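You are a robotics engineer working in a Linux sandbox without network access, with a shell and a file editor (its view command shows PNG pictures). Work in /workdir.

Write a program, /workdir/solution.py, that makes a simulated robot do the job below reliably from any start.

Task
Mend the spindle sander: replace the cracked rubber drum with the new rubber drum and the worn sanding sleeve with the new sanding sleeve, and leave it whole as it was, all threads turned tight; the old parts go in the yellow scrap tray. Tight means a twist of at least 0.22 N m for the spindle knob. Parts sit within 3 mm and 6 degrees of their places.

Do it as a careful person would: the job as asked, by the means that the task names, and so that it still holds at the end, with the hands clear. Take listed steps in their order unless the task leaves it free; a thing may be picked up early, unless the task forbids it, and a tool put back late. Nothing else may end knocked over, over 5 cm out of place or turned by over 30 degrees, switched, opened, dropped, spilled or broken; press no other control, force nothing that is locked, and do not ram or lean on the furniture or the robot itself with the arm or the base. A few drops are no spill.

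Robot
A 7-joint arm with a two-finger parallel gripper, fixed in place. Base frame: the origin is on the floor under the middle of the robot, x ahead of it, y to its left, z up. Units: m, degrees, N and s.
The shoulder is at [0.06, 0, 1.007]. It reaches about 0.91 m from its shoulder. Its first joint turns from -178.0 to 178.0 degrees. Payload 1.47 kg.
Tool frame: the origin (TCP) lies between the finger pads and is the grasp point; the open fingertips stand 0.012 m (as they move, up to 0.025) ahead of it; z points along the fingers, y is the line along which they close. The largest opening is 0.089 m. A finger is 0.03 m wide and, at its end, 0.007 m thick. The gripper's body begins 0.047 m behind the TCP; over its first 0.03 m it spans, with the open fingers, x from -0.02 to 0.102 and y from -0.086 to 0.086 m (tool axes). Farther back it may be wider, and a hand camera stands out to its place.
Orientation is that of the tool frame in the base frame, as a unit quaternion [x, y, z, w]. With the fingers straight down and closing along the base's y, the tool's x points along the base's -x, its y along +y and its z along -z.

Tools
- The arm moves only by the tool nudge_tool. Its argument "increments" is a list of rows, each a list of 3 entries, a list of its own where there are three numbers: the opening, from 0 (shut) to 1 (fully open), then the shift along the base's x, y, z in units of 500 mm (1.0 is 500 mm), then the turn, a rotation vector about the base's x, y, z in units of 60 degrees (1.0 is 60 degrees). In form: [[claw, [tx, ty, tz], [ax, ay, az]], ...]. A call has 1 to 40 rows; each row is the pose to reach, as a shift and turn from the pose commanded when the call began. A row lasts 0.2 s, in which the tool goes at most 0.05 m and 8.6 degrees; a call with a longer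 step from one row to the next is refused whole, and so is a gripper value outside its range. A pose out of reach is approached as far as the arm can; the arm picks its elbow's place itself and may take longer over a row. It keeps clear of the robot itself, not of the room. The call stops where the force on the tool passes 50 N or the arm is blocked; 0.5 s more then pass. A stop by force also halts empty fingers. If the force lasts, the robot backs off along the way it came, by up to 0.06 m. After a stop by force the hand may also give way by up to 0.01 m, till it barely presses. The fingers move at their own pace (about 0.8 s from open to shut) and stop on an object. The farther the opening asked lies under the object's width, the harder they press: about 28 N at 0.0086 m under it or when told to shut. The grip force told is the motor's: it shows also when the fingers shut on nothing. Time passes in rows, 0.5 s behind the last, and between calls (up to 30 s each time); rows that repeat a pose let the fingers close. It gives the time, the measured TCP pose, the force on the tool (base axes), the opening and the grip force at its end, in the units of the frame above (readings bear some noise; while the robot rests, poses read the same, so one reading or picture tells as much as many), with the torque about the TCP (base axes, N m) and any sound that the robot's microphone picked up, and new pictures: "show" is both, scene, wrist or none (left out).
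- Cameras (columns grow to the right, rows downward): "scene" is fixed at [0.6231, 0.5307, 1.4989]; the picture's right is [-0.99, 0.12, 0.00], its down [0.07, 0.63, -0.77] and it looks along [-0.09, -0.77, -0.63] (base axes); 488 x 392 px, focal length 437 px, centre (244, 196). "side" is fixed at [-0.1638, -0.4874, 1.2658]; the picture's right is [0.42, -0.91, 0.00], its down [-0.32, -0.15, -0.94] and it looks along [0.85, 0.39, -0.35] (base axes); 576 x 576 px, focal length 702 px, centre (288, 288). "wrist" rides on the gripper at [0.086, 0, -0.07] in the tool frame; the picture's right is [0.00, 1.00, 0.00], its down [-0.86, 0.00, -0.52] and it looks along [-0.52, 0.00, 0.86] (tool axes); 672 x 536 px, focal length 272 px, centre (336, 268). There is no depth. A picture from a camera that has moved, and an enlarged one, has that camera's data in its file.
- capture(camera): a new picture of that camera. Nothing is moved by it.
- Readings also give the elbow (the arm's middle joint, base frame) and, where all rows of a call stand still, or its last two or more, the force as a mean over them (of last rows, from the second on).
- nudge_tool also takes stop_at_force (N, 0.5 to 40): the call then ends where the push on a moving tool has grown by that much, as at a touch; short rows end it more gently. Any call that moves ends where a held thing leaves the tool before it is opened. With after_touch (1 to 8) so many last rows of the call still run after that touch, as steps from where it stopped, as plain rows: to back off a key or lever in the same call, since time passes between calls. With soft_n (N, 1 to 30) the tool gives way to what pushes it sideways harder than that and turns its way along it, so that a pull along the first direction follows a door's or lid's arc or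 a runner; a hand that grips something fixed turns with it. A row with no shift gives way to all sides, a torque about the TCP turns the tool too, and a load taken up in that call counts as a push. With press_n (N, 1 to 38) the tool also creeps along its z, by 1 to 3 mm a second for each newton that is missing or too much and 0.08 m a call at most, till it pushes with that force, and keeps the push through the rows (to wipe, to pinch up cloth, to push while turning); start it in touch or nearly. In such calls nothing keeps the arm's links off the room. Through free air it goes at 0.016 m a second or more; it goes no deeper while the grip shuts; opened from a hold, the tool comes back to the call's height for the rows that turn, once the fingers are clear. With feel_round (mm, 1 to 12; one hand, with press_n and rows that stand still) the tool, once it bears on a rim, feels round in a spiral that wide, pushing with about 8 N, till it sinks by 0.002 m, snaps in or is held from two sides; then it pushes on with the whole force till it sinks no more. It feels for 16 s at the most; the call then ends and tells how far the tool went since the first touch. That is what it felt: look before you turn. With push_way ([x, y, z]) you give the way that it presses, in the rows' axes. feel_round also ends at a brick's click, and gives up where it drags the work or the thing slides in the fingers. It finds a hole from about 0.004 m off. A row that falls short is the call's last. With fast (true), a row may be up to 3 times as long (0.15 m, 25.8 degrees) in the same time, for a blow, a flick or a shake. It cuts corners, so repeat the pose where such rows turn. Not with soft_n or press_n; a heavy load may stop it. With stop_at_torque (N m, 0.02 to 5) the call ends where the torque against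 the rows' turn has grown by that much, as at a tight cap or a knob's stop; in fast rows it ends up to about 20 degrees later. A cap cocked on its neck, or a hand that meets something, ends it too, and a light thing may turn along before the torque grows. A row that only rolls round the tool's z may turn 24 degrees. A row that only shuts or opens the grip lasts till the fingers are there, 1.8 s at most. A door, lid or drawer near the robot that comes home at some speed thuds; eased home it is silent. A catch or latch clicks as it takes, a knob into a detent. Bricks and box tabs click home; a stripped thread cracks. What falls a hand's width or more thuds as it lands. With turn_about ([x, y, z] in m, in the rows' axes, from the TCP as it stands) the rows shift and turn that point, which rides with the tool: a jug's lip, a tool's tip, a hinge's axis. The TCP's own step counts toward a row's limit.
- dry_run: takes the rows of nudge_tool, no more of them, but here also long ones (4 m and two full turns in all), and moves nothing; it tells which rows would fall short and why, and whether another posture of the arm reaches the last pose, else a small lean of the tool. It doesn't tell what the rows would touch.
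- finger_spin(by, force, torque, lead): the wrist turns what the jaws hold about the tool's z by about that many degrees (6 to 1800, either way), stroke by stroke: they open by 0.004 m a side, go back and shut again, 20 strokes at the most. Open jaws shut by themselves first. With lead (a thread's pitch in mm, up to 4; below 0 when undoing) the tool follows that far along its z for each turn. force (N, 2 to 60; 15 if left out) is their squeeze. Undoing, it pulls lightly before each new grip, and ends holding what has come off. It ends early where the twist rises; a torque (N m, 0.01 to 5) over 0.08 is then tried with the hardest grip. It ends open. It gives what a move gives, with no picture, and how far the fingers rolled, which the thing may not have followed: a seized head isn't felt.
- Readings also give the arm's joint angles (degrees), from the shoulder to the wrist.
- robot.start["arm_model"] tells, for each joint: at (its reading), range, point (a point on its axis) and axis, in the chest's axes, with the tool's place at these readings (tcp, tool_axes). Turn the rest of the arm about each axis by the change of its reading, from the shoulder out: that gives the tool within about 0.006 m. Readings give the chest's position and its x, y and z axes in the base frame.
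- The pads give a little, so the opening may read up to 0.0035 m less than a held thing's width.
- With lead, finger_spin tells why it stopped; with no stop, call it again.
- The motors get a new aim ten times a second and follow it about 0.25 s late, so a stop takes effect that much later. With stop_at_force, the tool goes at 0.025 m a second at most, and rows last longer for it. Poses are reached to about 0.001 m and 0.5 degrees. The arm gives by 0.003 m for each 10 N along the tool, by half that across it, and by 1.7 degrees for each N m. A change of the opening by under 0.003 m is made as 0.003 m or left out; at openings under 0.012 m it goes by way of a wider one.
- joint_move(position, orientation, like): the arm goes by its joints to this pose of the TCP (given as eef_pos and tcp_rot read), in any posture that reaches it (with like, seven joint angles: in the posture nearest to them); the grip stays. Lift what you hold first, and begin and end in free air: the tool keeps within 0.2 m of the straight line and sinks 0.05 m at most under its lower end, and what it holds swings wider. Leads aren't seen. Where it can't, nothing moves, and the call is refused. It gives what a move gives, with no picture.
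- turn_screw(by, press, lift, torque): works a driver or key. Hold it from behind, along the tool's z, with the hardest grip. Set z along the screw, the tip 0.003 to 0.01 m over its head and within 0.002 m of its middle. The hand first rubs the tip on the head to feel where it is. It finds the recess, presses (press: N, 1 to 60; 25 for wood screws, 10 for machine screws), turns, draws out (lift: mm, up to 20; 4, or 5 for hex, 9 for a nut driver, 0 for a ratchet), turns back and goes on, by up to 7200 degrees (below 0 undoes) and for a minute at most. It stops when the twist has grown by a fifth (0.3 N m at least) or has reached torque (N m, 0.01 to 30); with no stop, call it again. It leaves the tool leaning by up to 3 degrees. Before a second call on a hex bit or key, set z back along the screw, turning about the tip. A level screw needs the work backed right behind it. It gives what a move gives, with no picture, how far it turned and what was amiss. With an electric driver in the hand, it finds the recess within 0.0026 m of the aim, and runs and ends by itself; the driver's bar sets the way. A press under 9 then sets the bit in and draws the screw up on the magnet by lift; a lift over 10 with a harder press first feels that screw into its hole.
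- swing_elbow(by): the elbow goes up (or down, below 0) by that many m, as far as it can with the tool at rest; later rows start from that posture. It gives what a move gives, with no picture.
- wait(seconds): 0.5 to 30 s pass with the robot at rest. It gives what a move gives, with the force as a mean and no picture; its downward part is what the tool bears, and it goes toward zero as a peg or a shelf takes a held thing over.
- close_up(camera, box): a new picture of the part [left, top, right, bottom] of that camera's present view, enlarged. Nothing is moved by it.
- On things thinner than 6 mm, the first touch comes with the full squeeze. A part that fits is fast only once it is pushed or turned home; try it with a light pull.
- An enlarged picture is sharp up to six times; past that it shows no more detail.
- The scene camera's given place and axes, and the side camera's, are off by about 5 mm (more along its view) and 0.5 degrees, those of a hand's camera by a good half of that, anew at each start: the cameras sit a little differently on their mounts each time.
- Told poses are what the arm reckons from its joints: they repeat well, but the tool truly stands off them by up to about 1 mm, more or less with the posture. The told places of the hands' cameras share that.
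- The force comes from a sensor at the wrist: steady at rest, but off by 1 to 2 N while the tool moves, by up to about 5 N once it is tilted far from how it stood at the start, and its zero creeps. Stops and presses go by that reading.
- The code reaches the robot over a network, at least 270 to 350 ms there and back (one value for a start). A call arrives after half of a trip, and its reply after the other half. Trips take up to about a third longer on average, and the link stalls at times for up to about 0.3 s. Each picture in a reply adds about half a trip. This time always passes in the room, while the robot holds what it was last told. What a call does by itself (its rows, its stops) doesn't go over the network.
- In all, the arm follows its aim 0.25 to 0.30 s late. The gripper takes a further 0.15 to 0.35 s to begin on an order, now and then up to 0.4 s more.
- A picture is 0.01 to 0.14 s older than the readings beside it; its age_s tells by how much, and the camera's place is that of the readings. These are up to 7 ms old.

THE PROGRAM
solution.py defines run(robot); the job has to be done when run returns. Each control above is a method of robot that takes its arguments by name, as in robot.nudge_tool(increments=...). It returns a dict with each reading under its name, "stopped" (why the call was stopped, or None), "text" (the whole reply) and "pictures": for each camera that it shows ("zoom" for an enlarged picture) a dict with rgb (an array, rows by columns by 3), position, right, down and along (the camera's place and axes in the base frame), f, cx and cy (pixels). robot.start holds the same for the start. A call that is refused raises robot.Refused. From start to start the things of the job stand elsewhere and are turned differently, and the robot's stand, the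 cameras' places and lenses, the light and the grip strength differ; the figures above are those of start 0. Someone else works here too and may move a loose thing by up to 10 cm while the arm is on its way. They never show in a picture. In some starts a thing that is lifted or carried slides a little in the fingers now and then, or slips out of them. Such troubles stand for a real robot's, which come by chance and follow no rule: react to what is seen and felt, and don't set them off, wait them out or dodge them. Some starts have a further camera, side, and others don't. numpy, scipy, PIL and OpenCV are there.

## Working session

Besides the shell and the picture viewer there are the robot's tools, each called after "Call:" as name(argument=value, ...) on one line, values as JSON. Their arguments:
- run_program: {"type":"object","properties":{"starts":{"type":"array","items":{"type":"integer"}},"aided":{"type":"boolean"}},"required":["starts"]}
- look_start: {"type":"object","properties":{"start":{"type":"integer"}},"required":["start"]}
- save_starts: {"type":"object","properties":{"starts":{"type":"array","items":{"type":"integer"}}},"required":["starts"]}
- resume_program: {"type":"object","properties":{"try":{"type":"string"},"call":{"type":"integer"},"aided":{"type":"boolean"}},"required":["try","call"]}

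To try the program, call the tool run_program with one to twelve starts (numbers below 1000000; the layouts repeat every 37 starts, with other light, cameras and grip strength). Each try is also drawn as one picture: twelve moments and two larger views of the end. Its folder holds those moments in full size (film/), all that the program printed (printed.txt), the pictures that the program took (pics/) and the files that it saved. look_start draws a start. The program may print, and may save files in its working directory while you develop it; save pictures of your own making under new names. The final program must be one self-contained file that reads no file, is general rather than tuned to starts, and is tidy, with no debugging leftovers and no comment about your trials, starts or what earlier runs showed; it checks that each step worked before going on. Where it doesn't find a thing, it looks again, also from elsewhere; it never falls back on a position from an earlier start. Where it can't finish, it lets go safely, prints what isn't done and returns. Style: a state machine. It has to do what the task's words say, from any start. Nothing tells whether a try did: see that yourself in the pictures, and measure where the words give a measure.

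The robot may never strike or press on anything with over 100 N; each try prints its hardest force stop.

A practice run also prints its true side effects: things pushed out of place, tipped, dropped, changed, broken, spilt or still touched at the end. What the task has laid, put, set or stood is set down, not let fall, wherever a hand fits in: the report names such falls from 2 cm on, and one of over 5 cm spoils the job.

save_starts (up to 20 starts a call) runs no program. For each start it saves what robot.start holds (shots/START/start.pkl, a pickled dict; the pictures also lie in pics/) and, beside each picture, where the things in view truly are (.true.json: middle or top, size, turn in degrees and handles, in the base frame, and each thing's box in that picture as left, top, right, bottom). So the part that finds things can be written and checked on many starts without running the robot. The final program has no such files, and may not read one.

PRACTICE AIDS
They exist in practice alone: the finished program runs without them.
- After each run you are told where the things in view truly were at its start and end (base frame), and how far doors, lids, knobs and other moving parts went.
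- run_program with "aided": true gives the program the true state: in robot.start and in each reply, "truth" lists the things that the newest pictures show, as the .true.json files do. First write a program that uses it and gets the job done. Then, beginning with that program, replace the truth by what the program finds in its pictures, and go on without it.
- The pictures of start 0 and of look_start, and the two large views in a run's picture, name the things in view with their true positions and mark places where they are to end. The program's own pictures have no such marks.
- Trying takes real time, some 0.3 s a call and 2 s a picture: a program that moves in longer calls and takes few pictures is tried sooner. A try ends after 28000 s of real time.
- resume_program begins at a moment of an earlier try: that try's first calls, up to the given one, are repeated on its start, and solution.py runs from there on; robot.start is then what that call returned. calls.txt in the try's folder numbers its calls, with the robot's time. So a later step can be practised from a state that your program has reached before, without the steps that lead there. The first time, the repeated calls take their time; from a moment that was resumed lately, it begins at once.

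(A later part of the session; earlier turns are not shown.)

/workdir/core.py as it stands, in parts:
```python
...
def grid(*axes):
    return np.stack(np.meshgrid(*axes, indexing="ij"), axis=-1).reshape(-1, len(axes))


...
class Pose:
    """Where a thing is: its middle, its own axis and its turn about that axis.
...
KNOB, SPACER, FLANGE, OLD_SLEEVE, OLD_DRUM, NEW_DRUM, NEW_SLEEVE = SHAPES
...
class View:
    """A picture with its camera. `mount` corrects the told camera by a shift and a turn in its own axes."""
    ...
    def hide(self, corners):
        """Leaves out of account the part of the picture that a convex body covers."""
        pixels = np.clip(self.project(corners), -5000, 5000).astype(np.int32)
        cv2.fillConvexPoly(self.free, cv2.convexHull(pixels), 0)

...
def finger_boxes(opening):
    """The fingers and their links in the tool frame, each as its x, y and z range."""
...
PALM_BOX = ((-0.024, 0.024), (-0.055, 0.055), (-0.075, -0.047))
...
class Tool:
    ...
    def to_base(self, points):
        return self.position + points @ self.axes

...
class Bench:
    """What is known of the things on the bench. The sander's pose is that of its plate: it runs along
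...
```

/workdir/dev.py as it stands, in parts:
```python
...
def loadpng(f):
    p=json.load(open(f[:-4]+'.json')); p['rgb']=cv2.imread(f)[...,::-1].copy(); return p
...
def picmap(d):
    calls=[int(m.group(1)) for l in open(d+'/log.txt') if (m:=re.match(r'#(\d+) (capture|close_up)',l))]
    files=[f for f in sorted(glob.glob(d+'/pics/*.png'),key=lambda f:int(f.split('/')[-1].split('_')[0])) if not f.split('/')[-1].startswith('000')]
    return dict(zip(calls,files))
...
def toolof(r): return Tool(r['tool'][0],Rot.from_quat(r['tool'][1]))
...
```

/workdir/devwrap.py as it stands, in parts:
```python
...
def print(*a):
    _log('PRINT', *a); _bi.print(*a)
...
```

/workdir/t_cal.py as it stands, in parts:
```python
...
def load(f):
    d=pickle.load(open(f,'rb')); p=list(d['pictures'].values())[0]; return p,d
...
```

Call:
run_program(starts=[13,14,15,16,17,18,19,21,22,24,25,26], aided=true)

```text
start 13: the program ran to its end; ended at 648 s after 281 calls; force stops 0; side effects: ss drum old was dropped, not set down; ss sleeve old was dropped, not set down; picture: runs/019_start13/film.png
truly, at the start (base frame, m): new rubber drum middle [0.399, -0.528, 0.77], turned 162.0 degrees; new sanding sleeve middle [0.365, -0.4, 0.77], turned 122.0 degrees; top flange middle [0.52, -0.294, 0.892], turned -135.0 degrees; spindle spacer middle [0.52, -0.294, 0.906], turned -135.0 degrees; spindle knob middle [0.52, -0.294, 0.925], turned -135.0 degrees; worn sanding sleeve middle [0.52, -0.294, 0.857], turned -135.0 degrees; yellow scrap tray top [0.618, -0.125, 0.744], turned -138.0 degrees
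truly, at the end (base frame, m): new rubber drum middle [0.552, -0.586, 0.755], turned 47.0 degrees; new sanding sleeve middle [0.417, -0.302, 0.841], turned 35.0 degrees; top flange middle [0.515, -0.335, 0.829], turned -151.0 degrees; spindle spacer middle [0.527, -0.197, 0.832], turned -145.0 degrees; spindle knob middle [0.465, -0.301, 0.835], turned -114.0 degrees; cracked rubber drum middle [0.618, -0.163, 0.759], turned 66.0 degrees; worn sanding sleeve middle [0.579, -0.195, 0.791], turned 107.0 degrees; yellow scrap tray top [0.618, -0.125, 0.744], turned -138.0 degrees
PLACE, spindle knob: it slipped out of the fingers
PLACE, spindle spacer: it slipped out of the fingers
PLACE, top flange: it slipped out of the fingers
LIFT, worn sanding sleeve: it slipped out of the fingers
PLACE, worn sanding sleeve: it slipped out of the fingers
LIFT, cracked rubber drum: it slipped out of the fingers
PLACE, cracked rubber drum: it slipped out of the fingers
PLACE, new rubber drum: it slipped out of the fingers
PLACE, new sanding sleeve: it slipped out of the fingers

start 14: the program ran to its end; ended at 600 s after 242 calls; force stops 0; side effects: ss sleeve old was dropped, not set down; ss drum old was dropped, not set down; picture: runs/019_start14/film.png
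truly, at the start (base frame, m): new rubber drum middle [0.554, -0.412, 0.77], turned 29.0 degrees; new sanding sleeve middle [0.445, -0.374, 0.77], turned -4.0 degrees; top flange middle [0.555, -0.258, 0.892], turned -135.0 degrees; spindle spacer middle [0.555, -0.258, 0.906], turned -135.0 degrees; spindle knob middle [0.555, -0.258, 0.925], turned -135.0 degrees; worn sanding sleeve middle [0.555, -0.258, 0.857], turned -135.0 degrees; yellow scrap tray top [0.675, -0.099, 0.744], turned -107.0 degrees
truly, at the end (base frame, m): new rubber drum middle [0.436, -0.501, 0.755], turned -72.0 degrees; new sanding sleeve middle [0.444, -0.373, 0.77], turned -8.0 degrees; top flange middle [0.559, -0.202, 0.829], turned -123.0 degrees; spindle spacer middle [0.468, -0.264, 0.832], turned -143.0 degrees; spindle knob middle [0.331, -0.199, 0.751], turned -90.0 degrees; cracked rubber drum middle [0.674, -0.104, 0.76], turned 146.0 degrees; worn sanding sleeve middle [0.637, -0.065, 0.761], turned 163.0 degrees; yellow scrap tray top [0.675, -0.099, 0.744], turned -107.0 degrees
PLACE, spindle knob: it slipped out of the fingers
PLACE, spindle spacer: it slipped out of the fingers
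PLACE, top flange: it slipped out of the fingers
PLACE, worn sanding sleeve: it slipped out of the fingers
LIFT, cracked rubber drum: it slipped out of the fingers
PLACE, cracked rubber drum: it slipped out of the fingers
PLACE, new rubber drum: it slipped out of the fingers
PLACE, new sanding sleeve: it slipped out of the fingers

start 15: the program ran to its end; ended at 557 s after 228 calls; force stops 0; side effects: ss knob on the floor; ss drum old was dropped, not set down; ss sleeve old was dropped, not set down; picture: runs/019_start15/film.png
truly, at the start (base frame, m): new rubber drum middle [0.402, -0.463, 0.77], turned -107.0 degrees; new sanding sleeve middle [0.377, -0.215, 0.77], turned -75.0 degrees; top flange middle [0.52, -0.294, 0.892], turned -135.0 degrees; spindle spacer middle [0.52, -0.294, 0.906], turned -135.0 degrees; spindle knob middle [0.52, -0.294, 0.925], turned -135.0 degrees; worn sanding sleeve middle [0.52, -0.294, 0.857], turned -135.0 degrees; yellow scrap tray top [0.675, -0.145, 0.744], turned -156.0 degrees
truly, at the end (base frame, m): new rubber drum middle [0.404, -0.464, 0.77], turned -104.0 degrees; new sanding sleeve middle [0.402, -0.221, 0.757], turned -132.0 degrees; top flange middle [0.528, -0.204, 0.829], turned -139.0 degrees; spindle spacer middle [0.445, -0.302, 0.832], turned -164.0 degrees; spindle knob middle [0.362, -0.715, 0.014], turned -173.0 degrees; cracked rubber drum middle [0.695, -0.169, 0.774], turned -123.0 degrees; worn sanding sleeve middle [0.559, -0.245, 0.854], turned -125.0 degrees; yellow scrap tray top [0.675, -0.145, 0.744], turned -156.0 degrees
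PLACE, spindle knob: it slipped out of the fingers
PLACE, spindle spacer: it slipped out of the fingers
PLACE, top flange: it slipped out of the fingers
PLACE, worn sanding sleeve: it slipped out of the fingers
PLACE, cracked rubber drum: it slipped out of the fingers
PLACE, new rubber drum: it slipped out of the fingers
PLACE, new sanding sleeve: it slipped out of the fingers

start 16: the program ran to its end; ended at 551 s after 216 calls; force stops 0; side effects: ss drum old was dropped, not set down; picture: runs/019_start16/film.png
truly, at the start (base frame, m): new rubber drum middle [0.407, -0.551, 0.77], turned 34.0 degrees; new sanding sleeve middle [0.297, -0.239, 0.77], turned -26.0 degrees; top flange middle [0.449, -0.294, 0.892], turned -135.0 degrees; spindle spacer middle [0.449, -0.294, 0.906], turned -135.0 degrees; spindle knob middle [0.449, -0.294, 0.925], turned -135.0 degrees; worn sanding sleeve middle [0.449, -0.294, 0.857], turned -135.0 degrees; yellow scrap tray top [0.582, -0.138, 0.744], turned -126.0 degrees
truly, at the end (base frame, m): new rubber drum middle [0.437, -0.585, 0.755], turned 36.0 degrees; new sanding sleeve middle [0.296, -0.239, 0.77], turned -28.0 degrees; top flange middle [0.454, -0.244, 0.829], turned -138.0 degrees; spindle spacer middle [0.361, -0.277, 0.834], turned -172.0 degrees; spindle knob middle [0.442, -0.421, 0.751], turned 70.0 degrees; cracked rubber drum middle [0.589, -0.251, 0.756], turned 108.0 degrees; worn sanding sleeve middle [0.554, -0.313, 0.766], turned 132.0 degrees; yellow scrap tray top [0.582, -0.138, 0.744], turned -126.0 degrees; sander leaflet middle [0.675, -0.337, 0.873], turned -133.0 degrees; scrap tray middle [0.582, -0.138, 0.755], turned -126.0 degrees
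PLACE, spindle knob: it slipped out of the fingers
PLACE, spindle spacer: it slipped out of the fingers
PLACE, top flange: it slipped out of the fingers
PLACE, worn sanding sleeve: it slipped out of the fingers
PLACE, cracked rubber drum: it slipped out of the fingers
PLACE, new rubber drum: it slipped out of the fingers
PLACE, new sanding sleeve: it slipped out of the fingers

start 17: the program ran to its end; ended at 782 s after 321 calls; force stops 0; side effects: none; picture: runs/019_start17/film.png
truly, at the start (base frame, m): new rubber drum middle [0.408, -0.533, 0.77], turned -86.0 degrees; new sanding sleeve middle [0.274, -0.4, 0.77], turned 22.0 degrees; top flange middle [0.484, -0.329, 0.892], turned -135.0 degrees; spindle spacer middle [0.484, -0.329, 0.906], turned -135.0 degrees; spindle knob middle [0.484, -0.329, 0.925], turned -135.0 degrees; worn sanding sleeve middle [0.484, -0.329, 0.857], turned -135.0 degrees; yellow scrap tray top [0.591, -0.167, 0.744], turned -137.0 degrees
truly, at the end (base frame, m): new rubber drum middle [0.408, -0.533, 0.77], turned -86.0 degrees; new sanding sleeve middle [0.274, -0.4, 0.77], turned 22.0 degrees; top flange middle [0.471, -0.381, 0.829], turned 129.0 degrees; spindle spacer middle [0.527, -0.283, 0.832], turned -140.0 degrees; spindle knob middle [0.401, -0.334, 0.835], turned -137.0 degrees; cracked rubber drum middle [0.484, -0.329, 0.857], turned -135.0 degrees; worn sanding sleeve middle [0.487, -0.337, 0.91], turned -142.0 degrees; yellow scrap tray top [0.591, -0.167, 0.744], turned -137.0 degrees; scrap tray middle [0.591, -0.167, 0.755], turned -137.0 degrees
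PLACE, spindle knob: it slipped out of the fingers
PLACE, spindle spacer: it slipped out of the fingers
PLACE, top flange: it slipped out of the fingers
LIFT, worn sanding sleeve: it slipped out of the fingers
LIFT, cracked rubber drum: it slipped out of the fingers
PICK, cracked rubber drum: the fingers met something
PICK, cracked rubber drum: the fingers met something
PICK, cracked rubber drum: the fingers met something
PICK, cracked rubber drum: the fingers met something
PICK, cracked rubber drum: the fingers met something
PICK, cracked rubber drum: the fingers met something
PICK, cracked rubber drum: the fingers met something
PICK, cracked rubber drum: the fingers met something
Not done: the cracked rubber drum is not put in the scrap tray.
Not done: the new rubber drum is not fitted on the spindle.
Not done: the new sanding sleeve is not fitted on the spindle.
Not done: the top flange is not fitted on the spindle.
Not done: the spindle spacer is not fitted on the spindle.
Not done: the spindle knob is not fitted on the spindle.

start 18: the program ran to its end; ended at 599 s after 244 calls; force stops 0; side effects: ss drum on the floor; ss sleeve old was dropped, not set down; ss drum old was dropped, not set down; picture: runs/019_start18/film.png
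truly, at the start (base frame, m): new rubber drum middle [0.335, -0.376, 0.77], turned 18.0 degrees; new sanding sleeve middle [0.38, -0.463, 0.77], turned -46.0 degrees; top flange middle [0.484, -0.329, 0.892], turned -135.0 degrees; spindle spacer middle [0.484, -0.329, 0.906], turned -135.0 degrees; spindle knob middle [0.484, -0.329, 0.925], turned -135.0 degrees; worn sanding sleeve middle [0.484, -0.329, 0.857], turned -135.0 degrees; yellow scrap tray top [0.53, -0.131, 0.744], turned -128.0 degrees
truly, at the end (base frame, m): new rubber drum middle [-0.661, 0.136, 0.03], turned 110.0 degrees; new sanding sleeve middle [0.381, -0.463, 0.77], turned -41.0 degrees; top flange middle [0.529, -0.334, 0.829], turned -69.0 degrees; spindle spacer middle [0.477, -0.373, 0.832], turned -151.0 degrees; spindle knob middle [0.492, -0.246, 0.835], turned -93.0 degrees; cracked rubber drum middle [0.704, -0.146, 0.756], turned -82.0 degrees; worn sanding sleeve middle [0.51, -0.087, 0.772], turned -172.0 degrees; yellow scrap tray top [0.53, -0.131, 0.744], turned -128.0 degrees; scrap tray middle [0.53, -0.131, 0.755], turned -128.0 degrees
PLACE, spindle knob: it slipped out of the fingers
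PLACE, spindle spacer: it slipped out of the fingers
PLACE, top flange: it slipped out of the fingers
LIFT, worn sanding sleeve: it slipped out of the fingers
PLACE, worn sanding sleeve: it slipped out of the fingers
PLACE, cracked rubber drum: it slipped out of the fingers
PLACE, new rubber drum: it slipped out of the fingers
PLACE, new sanding sleeve: it slipped out of the fingers

start 19: the program ran to its end; ended at 681 s after 290 calls; force stops 0; side effects: ss knob on the floor; ss sleeve old was dropped, not set down; ss drum old was dropped, not set down; picture: runs/019_start19/film.png
truly, at the start (base frame, m): new rubber drum middle [0.544, -0.467, 0.77], turned -102.0 degrees; new sanding sleeve middle [0.48, -0.319, 0.77], turned -143.0 degrees; top flange middle [0.626, -0.329, 0.892], turned -135.0 degrees; spindle spacer middle [0.626, -0.329, 0.906], turned -135.0 degrees; spindle knob middle [0.626, -0.329, 0.925], turned -135.0 degrees; worn sanding sleeve middle [0.626, -0.329, 0.857], turned -135.0 degrees; yellow scrap tray top [0.748, -0.153, 0.744], turned -153.0 degrees
truly, at the end (base frame, m): new rubber drum middle [0.729, -0.633, 0.755], turned -131.0 degrees; new sanding sleeve middle [0.479, -0.319, 0.77], turned -135.0 degrees; top flange middle [0.609, -0.405, 0.829], turned -153.0 degrees; spindle spacer middle [0.643, -0.295, 0.834], turned 106.0 degrees; spindle knob middle [0.267, 0.067, 0.011], turned 17.0 degrees; cracked rubber drum middle [0.706, -0.231, 0.756], turned -148.0 degrees; worn sanding sleeve middle [0.783, -0.181, 0.762], turned -29.0 degrees; yellow scrap tray top [0.748, -0.153, 0.744], turned -153.0 degrees
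PLACE, spindle knob: it slipped out of the fingers
PLACE, spindle spacer: it slipped out of the fingers
PLACE, top flange: it slipped out of the fingers
LIFT, worn sanding sleeve: it slipped out of the fingers
LIFT, worn sanding sleeve: it slipped out of the fingers
PLACE, worn sanding sleeve: it slipped out of the fingers
LIFT, cracked rubber drum: it slipped out of the fingers
PLACE, cracked rubber drum: it slipped out of the fingers
PLACE, new rubber drum: it slipped out of the fingers
PLACE, new sanding sleeve: it slipped out of the fingers

start 21: the program ran to its end; ended at 607 s after 271 calls; force stops 0; side effects: ss knob on the floor; ss sleeve old was dropped, not set down; picture: runs/019_start21/film.png
truly, at the start (base frame, m): new rubber drum middle [0.345, -0.476, 0.77], turned -72.0 degrees; new sanding sleeve middle [0.424, -0.506, 0.77], turned 133.0 degrees; top flange middle [0.449, -0.294, 0.892], turned -135.0 degrees; spindle spacer middle [0.449, -0.294, 0.906], turned -135.0 degrees; spindle knob middle [0.449, -0.294, 0.925], turned -135.0 degrees; worn sanding sleeve middle [0.449, -0.294, 0.857], turned -135.0 degrees; yellow scrap tray top [0.579, -0.134, 0.744], turned -133.0 degrees
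truly, at the end (base frame, m): new rubber drum middle [0.367, -0.439, 0.77], turned -75.0 degrees; new sanding sleeve middle [0.428, -0.43, 0.757], turned 162.0 degrees; top flange middle [0.493, -0.257, 0.829], turned -163.0 degrees; spindle spacer middle [0.366, -0.299, 0.832], turned -154.0 degrees; spindle knob middle [-1.087, -0.419, 0.019], turned -172.0 degrees; cracked rubber drum middle [0.462, -0.199, 0.84], turned 55.0 degrees; worn sanding sleeve middle [0.602, -0.167, 0.762], turned 97.0 degrees; yellow scrap tray top [0.579, -0.134, 0.744], turned -133.0 degrees; sander leaflet middle [0.682, -0.37, 0.873], turned -134.0 degrees; scrap tray middle [0.579, -0.134, 0.755], turned -133.0 degrees
PLACE, spindle knob: it slipped out of the fingers
PLACE, spindle spacer: it slipped out of the fingers
LIFT, top flange: it slipped out of the fingers
PLACE, top flange: it slipped out of the fingers
PLACE, worn sanding sleeve: it slipped out of the fingers
LIFT, cracked rubber drum: it slipped out of the fingers
PLACE, cracked rubber drum: it slipped out of the fingers
PLACE, new rubber drum: it slipped out of the fingers
PLACE, new sanding sleeve: it slipped out of the fingers

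start 22: the program ran to its end; ended at 572 s after 226 calls; force stops 0; side effects: ss drum old was dropped, not set down; ss sleeve old was dropped, not set down; picture: runs/019_start22/film.png
truly, at the start (base frame, m): new rubber drum middle [0.333, -0.339, 0.77], turned 51.0 degrees; new sanding sleeve middle [0.327, -0.454, 0.77], turned -162.0 degrees; top flange middle [0.484, -0.258, 0.892], turned -135.0 degrees; spindle spacer middle [0.484, -0.258, 0.906], turned -135.0 degrees; spindle knob middle [0.484, -0.258, 0.925], turned -135.0 degrees; worn sanding sleeve middle [0.484, -0.258, 0.857], turned -135.0 degrees; yellow scrap tray top [0.592, -0.09, 0.744], turned -127.0 degrees
truly, at the end (base frame, m): new rubber drum middle [0.267, -0.247, 0.755], turned 67.0 degrees; new sanding sleeve middle [0.327, -0.451, 0.77], turned -157.0 degrees; top flange middle [0.568, -0.248, 0.829], turned -144.0 degrees; spindle spacer middle [0.492, -0.176, 0.832], turned -163.0 degrees; spindle knob middle [0.446, -0.321, 0.835], turned -145.0 degrees; cracked rubber drum middle [0.636, -0.235, 0.761], turned -138.0 degrees; worn sanding sleeve middle [0.644, -0.098, 0.774], turned 72.0 degrees; yellow scrap tray top [0.592, -0.09, 0.744], turned -127.0 degrees; sander leaflet middle [0.682, -0.366, 0.873], turned -135.0 degrees; scrap tray middle [0.592, -0.09, 0.755], turned -127.0 degrees
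PLACE, spindle knob: it slipped out of the fingers
PLACE, spindle spacer: it slipped out of the fingers
PLACE, top flange: it slipped out of the fingers
PLACE, worn sanding sleeve: it slipped out of the fingers
PLACE, cracked rubber drum: it slipped out of the fingers
PLACE, new rubber drum: it slipped out of the fingers
PLACE, new sanding sleeve: it slipped out of the fingers

start 24: the program ran to its end; ended at 555 s after 227 calls; force stops 0; side effects: ss sleeve old was dropped, not set down; ss drum old was dropped, not set down; picture: runs/019_start24/film.png
truly, at the start (base frame, m): new rubber drum middle [0.528, -0.379, 0.77], turned -69.0 degrees; new sanding sleeve middle [0.448, -0.369, 0.77], turned -116.0 degrees; top flange middle [0.59, -0.223, 0.892], turned -135.0 degrees; spindle spacer middle [0.59, -0.223, 0.906], turned -135.0 degrees; spindle knob middle [0.59, -0.223, 0.925], turned -135.0 degrees; worn sanding sleeve middle [0.59, -0.223, 0.857], turned -135.0 degrees; yellow scrap tray top [0.717, -0.055, 0.744], turned -111.0 degrees
truly, at the end (base frame, m): new rubber drum middle [0.509, -0.431, 0.755], turned -86.0 degrees; new sanding sleeve middle [0.548, -0.348, 0.758], turned -139.0 degrees; top flange middle [0.583, -0.276, 0.829], turned -126.0 degrees; spindle spacer middle [0.597, -0.136, 0.832], turned -116.0 degrees; spindle knob middle [0.503, -0.226, 0.835], turned -128.0 degrees; cracked rubber drum middle [0.592, -0.067, 0.756], turned 47.0 degrees; worn sanding sleeve middle [0.697, -0.045, 0.774], turned -117.0 degrees; yellow scrap tray top [0.717, -0.055, 0.744], turned -111.0 degrees
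PLACE, spindle knob: it slipped out of the fingers
PLACE, spindle spacer: it slipped out of the fingers
PLACE, top flange: it slipped out of the fingers
PLACE, worn sanding sleeve: it slipped out of the fingers
PLACE, cracked rubber drum: it slipped out of the fingers
PLACE, new rubber drum: it slipped out of the fingers
PLACE, new sanding sleeve: it slipped out of the fingers

start 25: the program ran to its end; ended at 536 s after 215 calls; force stops 0; side effects: ss sleeve old was dropped, not set down; ss drum old was dropped, not set down; picture: runs/019_start25/film.png
truly, at the start (base frame, m): new rubber drum middle [0.45, -0.479, 0.77], turned 170.0 degrees; new sanding sleeve middle [0.343, -0.431, 0.77], turned 87.0 degrees; top flange middle [0.52, -0.294, 0.892], turned -135.0 degrees; spindle spacer middle [0.52, -0.294, 0.906], turned -135.0 degrees; spindle knob middle [0.52, -0.294, 0.925], turned -135.0 degrees; worn sanding sleeve middle [0.52, -0.294, 0.857], turned -135.0 degrees; yellow scrap tray top [0.613, -0.108, 0.744], turned -149.0 degrees
truly, at the end (base frame, m): new rubber drum middle [0.451, -0.479, 0.77], turned 174.0 degrees; new sanding sleeve middle [0.297, -0.409, 0.757], turned 69.0 degrees; top flange middle [0.525, -0.208, 0.829], turned -140.0 degrees; spindle spacer middle [0.459, -0.299, 0.832], turned -164.0 degrees; spindle knob middle [0.498, -0.376, 0.835], turned 166.0 degrees; cracked rubber drum middle [0.695, -0.163, 0.756], turned 121.0 degrees; worn sanding sleeve middle [0.615, -0.104, 0.761], turned 152.0 degrees; yellow scrap tray top [0.612, -0.106, 0.744], turned -148.0 degrees; scrap tray middle [0.612, -0.106, 0.755], turned -148.0 degrees
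PLACE, spindle knob: it slipped out of the fingers
PLACE, spindle spacer: it slipped out of the fingers
PLACE, top flange: it slipped out of the fingers
PLACE, worn sanding sleeve: it slipped out of the fingers
PLACE, cracked rubber drum: it slipped out of the fingers
PLACE, new rubber drum: it slipped out of the fingers
PLACE, new sanding sleeve: it slipped out of the fingers

start 26: the program ran to its end; ended at 753 s after 339 calls; force stops 0; side effects: ss drum old was dropped, not set down; ss sleeve old was dropped, not set down; picture: runs/019_start26/film.png
truly, at the start (base frame, m): new rubber drum middle [0.331, -0.454, 0.77], turned -129.0 degrees; new sanding sleeve middle [0.369, -0.547, 0.77], turned 116.0 degrees; top flange middle [0.484, -0.329, 0.892], turned -135.0 degrees; spindle spacer middle [0.484, -0.329, 0.906], turned -135.0 degrees; spindle knob middle [0.484, -0.329, 0.925], turned -135.0 degrees; worn sanding sleeve middle [0.484, -0.329, 0.857], turned -135.0 degrees; yellow scrap tray top [0.639, -0.13, 0.744], turned -169.0 degrees
truly, at the end (base frame, m): new rubber drum middle [0.331, -0.452, 0.77], turned -132.0 degrees; new sanding sleeve middle [0.351, -0.579, 0.757], turned 145.0 degrees; top flange middle [0.471, -0.422, 0.829], turned -125.0 degrees; spindle spacer middle [0.443, -0.274, 0.834], turned 176.0 degrees; spindle knob middle [0.554, -0.232, 0.754], turned -39.0 degrees; cracked rubber drum middle [0.188, 0.045, 0.061], turned -68.0 degrees; worn sanding sleeve middle [0.645, -0.163, 0.774], turned -119.0 degrees; yellow scrap tray top [0.639, -0.13, 0.744], turned -169.0 degrees
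PLACE, spindle knob: it slipped out of the fingers
LIFT, spindle spacer: it slipped out of the fingers
PLACE, spindle spacer: it slipped out of the fingers
LIFT, top flange: it slipped out of the fingers
PLACE, top flange: it slipped out of the fingers
PLACE, worn sanding sleeve: it slipped out of the fingers
LIFT, cracked rubber drum: it slipped out of the fingers
LIFT, cracked rubber drum: it slipped out of the fingers
LIFT, cracked rubber drum: it slipped out of the fingers
PLACE, cracked rubber drum: it slipped out of the fingers
PLACE, new rubber drum: it slipped out of the fingers
PLACE, new sanding sleeve: it slipped out of the fingers
```

```bash
cd /workdir; grep -h "REST" runs/019_*/log.txt /dev/null | sed 's/   REST //' | sort | cut -c1-150; grep -l Traceback runs/019_*/printed.txt
```

```text
cracked rubber drum from [-0.0, 0.001] to ([0.001, 0.001], 0.857, 'tilt', 0, 'yaw', 0, 'size', [0.032, 0.032, 0.06], '')
cracked rubber drum from [-0.0, 0.0] to ([-0.0, 0.001], 0.857, 'tilt', 0, 'yaw', 0, 'size', [0.032, 0.032, 0.06], '')
cracked rubber drum from [-0.005, 0.005] to ([-0.0, 0.0], 0.857, 'tilt', 0, 'yaw', -2, 'size', [0.032, 0.032, 0.06], '')
cracked rubber drum from [-0.051, 0.041] to ([-0.217, 0.03], 0.756, 'tilt', 90, 'yaw', -104, 'size', [0.032, 0.032, 0.06], '')
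cracked rubber drum from [-0.073, -0.02] to ([-0.077, -0.059], 0.84, 'tilt', 91, 'yaw', -170, 'size', [0.032, 0.032, 0.06], '')
cracked rubber drum from [-0.077, 0.001] to ([-0.192, -0.025], 0.76, 'tilt', 90, 'yaw', -79, 'size', [0.032, 0.032, 0.06], 'tray')
cracked rubber drum from [-0.088, -0.036] to ([-0.127, -0.012], 0.756, 'tilt', 90, 'yaw', -13, 'size', [0.032, 0.032, 0.06], '')
cracked rubber drum from [-0.094, -0.02] to ([-0.057, -0.473], 0.061, 'tilt', 90, 'yaw', 67, 'size', [0.032, 0.032, 0.06], '')
cracked rubber drum from [-0.112, 0.01] to ([-0.129, 0.07], 0.756, 'tilt', 90, 'yaw', -117, 'size', [0.032, 0.032, 0.06], '')
cracked rubber drum from [-0.132, -0.007] to ([-0.111, -0.107], 0.756, 'tilt', 90, 'yaw', -178, 'size', [0.032, 0.032, 0.06], '')
cracked rubber drum from [-0.153, -0.063] to ([-0.123, 0.091], 0.761, 'tilt', 102, 'yaw', -3, 'size', [0.032, 0.032, 0.06], '')
cracked rubber drum from [-0.173, -0.075] to ([-0.284, 0.026], 0.756, 'tilt', 90, 'yaw', 53, 'size', [0.032, 0.032, 0.06], '')
cracked rubber drum from [-0.187, -0.085] to ([-0.164, -0.022], 0.759, 'tilt', 90, 'yaw', -159, 'size', [0.032, 0.032, 0.06], 'tray')
cracked rubber drum from [-0.202, 0.034] to ([-0.212, 0.037], 0.774, 'tilt', 0, 'yaw', 12, 'size', [0.032, 0.032, 0.06], 'tray')
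cracked rubber drum from [0.0, -0.0] to ([-0.001, 0.001], 0.857, 'tilt', 0, 'yaw', 0, 'size', [0.032, 0.032, 0.06], '')
cracked rubber drum from [0.0, 0.0] to ([-0.0, -0.001], 0.857, 'tilt', 0, 'yaw', 0, 'size', [0.032, 0.032, 0.06], '')
cracked rubber drum from [0.0, 0.0] to ([-0.0, 0.0], 0.857, 'tilt', 0, 'yaw', -1, 'size', [0.032, 0.032, 0.06], '')
cracked rubber drum from [0.0, 0.0] to ([-0.0, 0.0], 0.857, 'tilt', 0, 'yaw', -2, 'size', [0.032, 0.032, 0.06], '')
cracked rubber drum from [0.0, 0.0] to ([-0.0, 0.0], 0.857, 'tilt', 0, 'yaw', 0, 'size', [0.032, 0.032, 0.06], '')
cracked rubber drum from [0.0, 0.0] to ([-0.0, 0.0], 0.857, 'tilt', 0, 'yaw', 0, 'size', [0.032, 0.032, 0.06], '')
cracked rubber drum from [0.0, 0.0] to ([-0.0, 0.0], 0.857, 'tilt', 0, 'yaw', 1, 'size', [0.032, 0.032, 0.06], '')
cracked rubber drum from [0.0, 0.0] to ([-0.0, 0.0], 0.857, 'tilt', 0, 'yaw', 1, 'size', [0.032, 0.032, 0.06], '')
cracked rubber drum from [0.0, 0.0] to ([-0.0, 0.0], 0.857, 'tilt', 0, 'yaw', 1, 'size', [0.032, 0.032, 0.06], '')
cracked rubber drum from [0.0, 0.0] to ([-0.001, 0.001], 0.857, 'tilt', 0, 'yaw', 0, 'size', [0.032, 0.032, 0.06], '')
cracked rubber drum from [0.0, 0.0] to ([-0.003, 0.0], 0.857, 'tilt', 0, 'yaw', 5, 'size', [0.032, 0.032, 0.06], '')
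cracked rubber drum from [0.001, 0.0] to ([-0.0, 0.001], 0.857, 'tilt', 0, 'yaw', -1, 'size', [0.032, 0.032, 0.06], '')
new rubber drum from [0.0, -0.0] to ([0.482, -1.138], 0.03, 'tilt', 180, 'yaw', -115, 'size', [0.032, 0.032, 0.06], '')
new rubber drum from [0.018, -0.005] to ([0.147, -0.161], 0.755, 'tilt', 90, 'yaw', -158, 'size', [0.032, 0.032, 0.06], '')
new rubber drum from [0.069, 0.03] to ([0.205, 0.092], 0.755, 'tilt', 90, 'yaw', 49, 'size', [0.032, 0.032, 0.06], '')
new rubber drum from [0.11, 0.108] to ([0.256, 0.089], 0.755, 'tilt', 90, 'yaw', 63, 'size', [0.032, 0.032, 0.06], '')
new rubber drum from [0.111, 0.03] to ([0.16, 0.044], 0.77, 'tilt', 0, 'yaw', 60, 'size', [0.032, 0.032, 0.06], '')
new rubber drum from [0.155, 0.033] to ([0.14, 0.289], 0.755, 'tilt', 90, 'yaw', 4, 'size', [0.032, 0.032, 0.06], '')
new rubber drum from [0.161, 0.052] to ([0.183, 0.229], 0.755, 'tilt', 90, 'yaw', -178, 'size', [0.032, 0.032, 0.06], '')
new rubber drum from [0.18, 0.083] to ([0.179, 0.083], 0.77, 'tilt', 0, 'yaw', -51, 'size', [0.032, 0.032, 0.06], '')
new rubber drum from [0.196, -0.021] to ([0.195, -0.021], 0.77, 'tilt', 0, 'yaw', 3, 'size', [0.032, 0.032, 0.06], '')
new rubber drum from [0.201, 0.037] to ([0.202, 0.039], 0.77, 'tilt', 0, 'yaw', 31, 'size', [0.032, 0.032, 0.06], '')
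new rubber drum from [0.213, 0.153] to ([0.216, 0.198], 0.755, 'tilt', 90, 'yaw', 171, 'size', [0.032, 0.032, 0.06], '')
new sanding sleeve from [0.015, -0.052] to ([0.032, -0.134], 0.757, 'tilt', 90, 'yaw', 3, 'size', [0.036, 0.036, 0.059], '')
new sanding sleeve from [0.037, -0.007] to ([0.076, -0.067], 0.841, 'tilt', 90, 'yaw', 170, 'size', [0.036, 0.036, 0.059], '')
new sanding sleeve from [0.061, 0.049] to ([0.111, 0.081], 0.757, 'tilt', 90, 'yaw', -63, 'size', [0.036, 0.036, 0.059], '')
new sanding sleeve from [0.068, -0.147] to ([0.069, -0.146], 0.77, 'tilt', 0, 'yaw', 107, 'size', [0.036, 0.036, 0.059], '')
new sanding sleeve from [0.096, -0.11] to ([0.096, -0.11], 0.77, 'tilt', 0, 'yaw', 0, 'size', [0.036, 0.036, 0.059], '')
new sanding sleeve from [0.16, 0.005] to ([0.16, 0.004], 0.77, 'tilt', 0, 'yaw', 127, 'size', [0.036, 0.036, 0.059], '')
new sanding sleeve from [0.163, 0.05] to ([0.271, 0.083], 0.757, 'tilt', 90, 'yaw', -80, 'size', [0.036, 0.036, 0.059], '')
new sanding sleeve from [0.169, 0.022] to ([0.168, 0.022], 0.77, 'tilt', 0, 'yaw', 94, 'size', [0.036, 0.036, 0.059], '')
new sanding sleeve from [0.204, 0.003] to ([0.119, 0.061], 0.758, 'tilt', 90, 'yaw', -4, 'size', [0.036, 0.036, 0.059], '')
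new sanding sleeve from [0.222, -0.026] to ([0.239, -0.075], 0.757, 'tilt', 90, 'yaw', -156, 'size', [0.036, 0.036, 0.059], '')
new sanding sleeve from [0.249, 0.027] to ([0.248, 0.025], 0.77, 'tilt', 0, 'yaw', -22, 'size', [0.036, 0.036, 0.059], '')
spindle knob from [-0.064, -0.052] to ([-0.064, -0.053], 0.835, 'tilt', 0, 'yaw', 42, 'size', [0.038, 0.038, 0.022], '')
spindle knob from [-0.065, -0.052] to ([-0.025, -0.533], 0.011, 'tilt', 180, 'yaw', 152, 'size', [0.038, 0.038, 0.022], '')
spindle knob from [-0.065, -0.052] to ([-0.119, -0.018], 0.754, 'tilt', 39, 'yaw', 96, 'size', [0.038, 0.038, 0.022], '')
spindle knob from [0.063, -0.051] to ([0.042, -0.033], 0.835, 'tilt', 0, 'yaw', 21, 'size', [0.038, 0.038, 0.022], '')
spindle knob from [0.064, -0.051] to ([0.096, 0.086], 0.751, 'tilt', 180, 'yaw', -155, 'size', [0.038, 0.038, 0.022], '')
spindle knob from [0.064, -0.051] to ([1.176, -0.996], 0.019, 'tilt', 90, 'yaw', -37, 'size', [0.038, 0.038, 0.022], '')
spindle knob from [0.064, -0.053] to ([0.072, 0.017], 0.835, 'tilt', 180, 'yaw', -10, 'size', [0.038, 0.038, 0.022], '')
spindle knob from [0.064, -0.053] to ([0.073, 0.043], 0.835, 'tilt', 180, 'yaw', -59, 'size', [0.038, 0.038, 0.022], '')
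spindle knob from [0.064, -0.053] to ([0.118, -0.199], 0.751, 'tilt', 180, 'yaw', 45, 'size', [0.038, 0.038, 0.022], '')
spindle knob from [0.064, -0.053] to ([0.41, 0.186], 0.014, 'tilt', 39, 'yaw', -38, 'size', [0.038, 0.038, 0.022], '')
spindle knob from [0.064, -0.054] to ([0.063, -0.054], 0.835, 'tilt', 0, 'yaw', -2, 'size', [0.038, 0.038, 0.022], '')
spindle knob from [0.065, -0.052] to ([0.064, -0.057], 0.835, 'tilt', 0, 'yaw', 7, 'size', [0.038, 0.038, 0.022], '')
spindle spacer from [-0.063, -0.052] to ([-0.063, -0.001], 0.832, 'tilt', 0, 'yaw', -5, 'size', [0.021, 0.022, 0.016], '')
spindle spacer from [-0.064, -0.052] to ([-0.063, -0.053], 0.832, 'tilt', 0, 'yaw', -28, 'size', [0.021, 0.022, 0.016], '')
spindle spacer from [-0.064, -0.052] to ([-0.076, -0.063], 0.832, 'tilt', 0, 'yaw', -10, 'size', [0.021, 0.022, 0.016], '')
spindle spacer from [-0.064, -0.053] to ([-0.036, -0.012], 0.834, 'tilt', 90, 'yaw', -119, 'size', [0.021, 0.022, 0.016], '')
spindle spacer from [-0.065, -0.052] to ([-0.066, -0.055], 0.832, 'tilt', 0, 'yaw', 19, 'size', [0.021, 0.022, 0.016], '')
spindle spacer from [0.0, -0.0] to ([-0.0, 0.001], 0.906, 'tilt', 0, 'yaw', -1, 'size', [0.021, 0.022, 0.016], '')
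spindle spacer from [0.064, -0.051] to ([0.051, -0.073], 0.834, 'tilt', 90, 'yaw', -37, 'size', [0.021, 0.022, 0.016], '')
spindle spacer from [0.064, -0.052] to ([-0.01, -0.067], 0.834, 'tilt', 90, 'yaw', -49, 'size', [0.021, 0.022, 0.016], '')
spindle spacer from [0.064, -0.052] to ([0.062, -0.056], 0.832, 'tilt', 0, 'yaw', -19, 'size', [0.021, 0.022, 0.016], '')
spindle spacer from [0.064, -0.053] to ([0.059, -0.047], 0.832, 'tilt', 0, 'yaw', -29, 'size', [0.021, 0.022, 0.016], '')
spindle spacer from [0.064, 0.051] to ([0.037, 0.026], 0.832, 'tilt', 0, 'yaw', -16, 'size', [0.021, 0.022, 0.016], '')
spindle spacer from [0.065, -0.052] to ([0.067, -0.057], 0.832, 'tilt', 0, 'yaw', -8, 'size', [0.021, 0.022, 0.016], '')
spindle spacer from [0.065, -0.053] to ([0.047, -0.039], 0.832, 'tilt', 0, 'yaw', -29, 'size', [0.021, 0.022, 0.016], '')
top flange from [-0.051, 0.042] to ([-0.028, 0.035], 0.829, 'tilt', 180, 'yaw', 66, 'size', [0.036, 0.038, 0.011], '')
top flange from [-0.064, -0.051] to ([-0.039, -0.028], 0.829, 'tilt', 0, 'yaw', -2, 'size', [0.036, 0.038, 0.011], '')
top flange from [-0.064, -0.052] to ([-0.041, -0.034], 0.829, 'tilt', 0, 'yaw', 7, 'size', [0.036, 0.038, 0.011], '')
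top flange from [-0.064, -0.052] to ([-0.058, 0.004], 0.829, 'tilt', 180, 'yaw', -28, 'size', [0.036, 0.038, 0.011], '')
top flange from [-0.064, -0.052] to ([-0.069, -0.057], 0.829, 'tilt', 0, 'yaw', -4, 'size', [0.036, 0.038, 0.011], '')
top flange from [-0.064, -0.053] to ([-0.064, -0.057], 0.829, 'tilt', 0, 'yaw', -5, 'size', [0.036, 0.038, 0.011], '')
top flange from [-0.064, 0.052] to ([-0.066, 0.052], 0.829, 'tilt', 0, 'yaw', -9, 'size', [0.036, 0.038, 0.011], '')
top flange from [0.0, -0.001] to ([-0.001, -0.001], 0.893, 'tilt', 0, 'yaw', -1, 'size', [0.036, 0.038, 0.011], '')
top flange from [0.0, -0.0] to ([-0.001, 0.001], 0.892, 'tilt', 0, 'yaw', 0, 'size', [0.036, 0.038, 0.011], '')
top flange from [0.064, 0.051] to ([0.031, 0.026], 0.829, 'tilt', 0, 'yaw', -16, 'size', [0.036, 0.038, 0.011], '')
top flange from [0.064, 0.051] to ([0.046, 0.029], 0.829, 'tilt', 180, 'yaw', -96, 'size', [0.036, 0.038, 0.011], '')
top flange from [0.064, 0.052] to ([0.043, 0.035], 0.829, 'tilt', 0, 'yaw', 9, 'size', [0.036, 0.038, 0.011], '')
top flange from [0.064, 0.052] to ([0.065, 0.043], 0.829, 'tilt', 0, 'yaw', -18, 'size', [0.036, 0.038, 0.011], '')
top flange from [0.064, 0.053] to ([0.075, 0.057], 0.829, 'tilt', 0, 'yaw', 10, 'size', [0.036, 0.038, 0.011], '')
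worn sanding sleeve from [-0.0, -0.0] to ([-0.0, 0.0], 0.857, 'tilt', 0, 'yaw', 1, 'size', [0.036, 0.036, 0.059], '')
worn sanding sleeve from [-0.0, -0.0] to ([-0.001, 0.001], 0.857, 'tilt', 0, 'yaw', 5, 'size', [0.036, 0.036, 0.059], '')
worn sanding sleeve from [-0.069, -0.028] to ([-0.216, 0.006], 0.762, 'tilt', 90, 'yaw', 106, 'size', [0.036, 0.036, 0.059], 'tray')
worn sanding sleeve from [-0.073, -0.006] to ([-0.114, -0.028], 0.791, 'tilt', 141, 'yaw', -118, 'size', [0.036, 0.036, 0.059], '')
worn sanding sleeve from [-0.075, 0.007] to ([-0.066, 0.014], 0.841, 'tilt', 90, 'yaw', 76, 'size', [0.036, 0.036, 0.059], '')
worn sanding sleeve from [-0.112, -0.015] to ([-0.062, -0.006], 0.854, 'tilt', 0, 'yaw', 10, 'size', [0.036, 0.036, 0.059], '')
worn sanding sleeve from [-0.136, -0.117] to ([-0.189, -0.153], 0.772, 'tilt', 114, 'yaw', -37, 'size', [0.036, 0.036, 0.059], 'tray')
worn sanding sleeve from [-0.158, -0.008] to ([-0.226, -0.001], 0.774, 'tilt', 120, 'yaw', -153, 'size', [0.036, 0.036, 0.059], 'tray')
worn sanding sleeve from [-0.179, -0.058] to ([-0.189, -0.079], 0.773, 'tilt', 64, 'yaw', -33, 'size', [0.036, 0.036, 0.059], 'tray')
worn sanding sleeve from [-0.188, -0.035] to ([-0.201, -0.067], 0.761, 'tilt', 90, 'yaw', -74, 'size', [0.036, 0.036, 0.059], 'tray')
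worn sanding sleeve from [-0.193, -0.061] to ([-0.201, -0.048], 0.774, 'tilt', 0, 'yaw', 18, 'size', [0.036, 0.036, 0.059], 'tray')
worn sanding sleeve from [-0.201, -0.055] to ([-0.198, 0.018], 0.762, 'tilt', 90, 'yaw', -128, 'size', [0.036, 0.036, 0.059], 'tray')
worn sanding sleeve from [-0.228, -0.0] to ([-0.232, -0.002], 0.774, 'tilt', 0, 'yaw', 16, 'size', [0.036, 0.036, 0.059], 'tray')
worn sanding sleeve from [0.0, -0.0] to ([-0.003, 0.0], 0.857, 'tilt', 0, 'yaw', 6, 'size', [0.036, 0.036, 0.059], '')
worn sanding sleeve from [0.0, -0.0] to ([0.002, -0.006], 0.91, 'tilt', 13, 'yaw', -2, 'size', [0.036, 0.036, 0.059], '')
worn sanding sleeve from [0.001, 0.0] to ([0.001, -0.0], 0.857, 'tilt', 0, 'yaw', -6, 'size', [0.036, 0.036, 0.059], '')
```

```bash
cd /workdir && cat mont.py; cat > ddata.py <<'E'
from dev import *
def drops(pattern='runs/019_*'):
    for d in sorted(glob.glob(pattern)):
        pm=picmap(d)
        for r in pickle.load(open(d+'/data.pkl','rb')):
            r['dir']=d; r['wf']=pm[r['wide']]; r['zf']=pm[r['zoom']]; r['c']=np.array(r['truth']['centre'])+r['off']
            yield r
def benchof(r):
    b=Bench(Pose(**r['sander'])); b.tray=r['tray'] and Pose(**r['tray']); b.leaflet=r['leaflet'] and Pose(**r['leaflet'])
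    b.parts={n:Pose(**p) for n,p in r['parts'].items()}; return b
def wide(r):
    v=View(loadpng(r['wf']),r['mount']); tool=toolof(r)
    for box in finger_boxes(r['opening'])+[PALM_BOX]: v.hide(tool.to_base(grid(*box)))
    return v
def zoom(r): return View(loadpng(r['zf']),r['mount'])
E
python3 - <<'E'
from ddata import *
R=[r for r in drops() if r['truth']['tilt']>5 and r['name']!=FLANGE]
seen=set(); ims=[]
for r in R:
    k=(r['dir'],r['name'])
    if k in seen: continue
    seen.add(k); im=(255*(zoom(r).rgb/255.)**0.7).astype(np.uint8); im=cv2.resize(im,(252,201))
    cv2.putText(im,f"{r['dir'][-2:]} {r['name'][:10]} {r['truth']['tilt']}",(3,14),0,0.45,(0,255,0),1); ims.append(im)
print(len(ims))
while len(ims)%6: ims.append(ims[0]*0)
cv2.imwrite('v/a.png',np.vstack([np.hstack(ims[i:i+6]) for i in range(0,len(ims),6)])[...,::-1])
E
```

```text
import sys,numpy as np
from PIL import Image, ImageDraw
def mont(files,out,cols,scale=1.0,labels=None):
    ims=[Image.open(f).convert('RGB') if isinstance(f,str) else Image.fromarray(f) for f in files]
    w=int(max(i.width for i in ims)*scale);h=int(max(i.height for i in ims)*scale)
    rows=(len(ims)+cols-1)//cols
    M=Image.new('RGB',(w*cols,h*rows))
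    for k,i in enumerate(ims):
        i=i.resize((int(i.width*scale),int(i.height*scale)),Image.LANCZOS)
        ImageDraw.Draw(i).text((3,3),str(labels[k] if labels else k),fill=(255,0,0))
        M.paste(i,((k%cols)*w,(k//cols)*h))
    M.save(out)
if __name__=='__main__':
    mont(sys.argv[4:],sys.argv[1],int(sys.argv[2]),float(sys.argv[3]),[f.split('/')[-1] for f in sys.argv[4:]])
38
```

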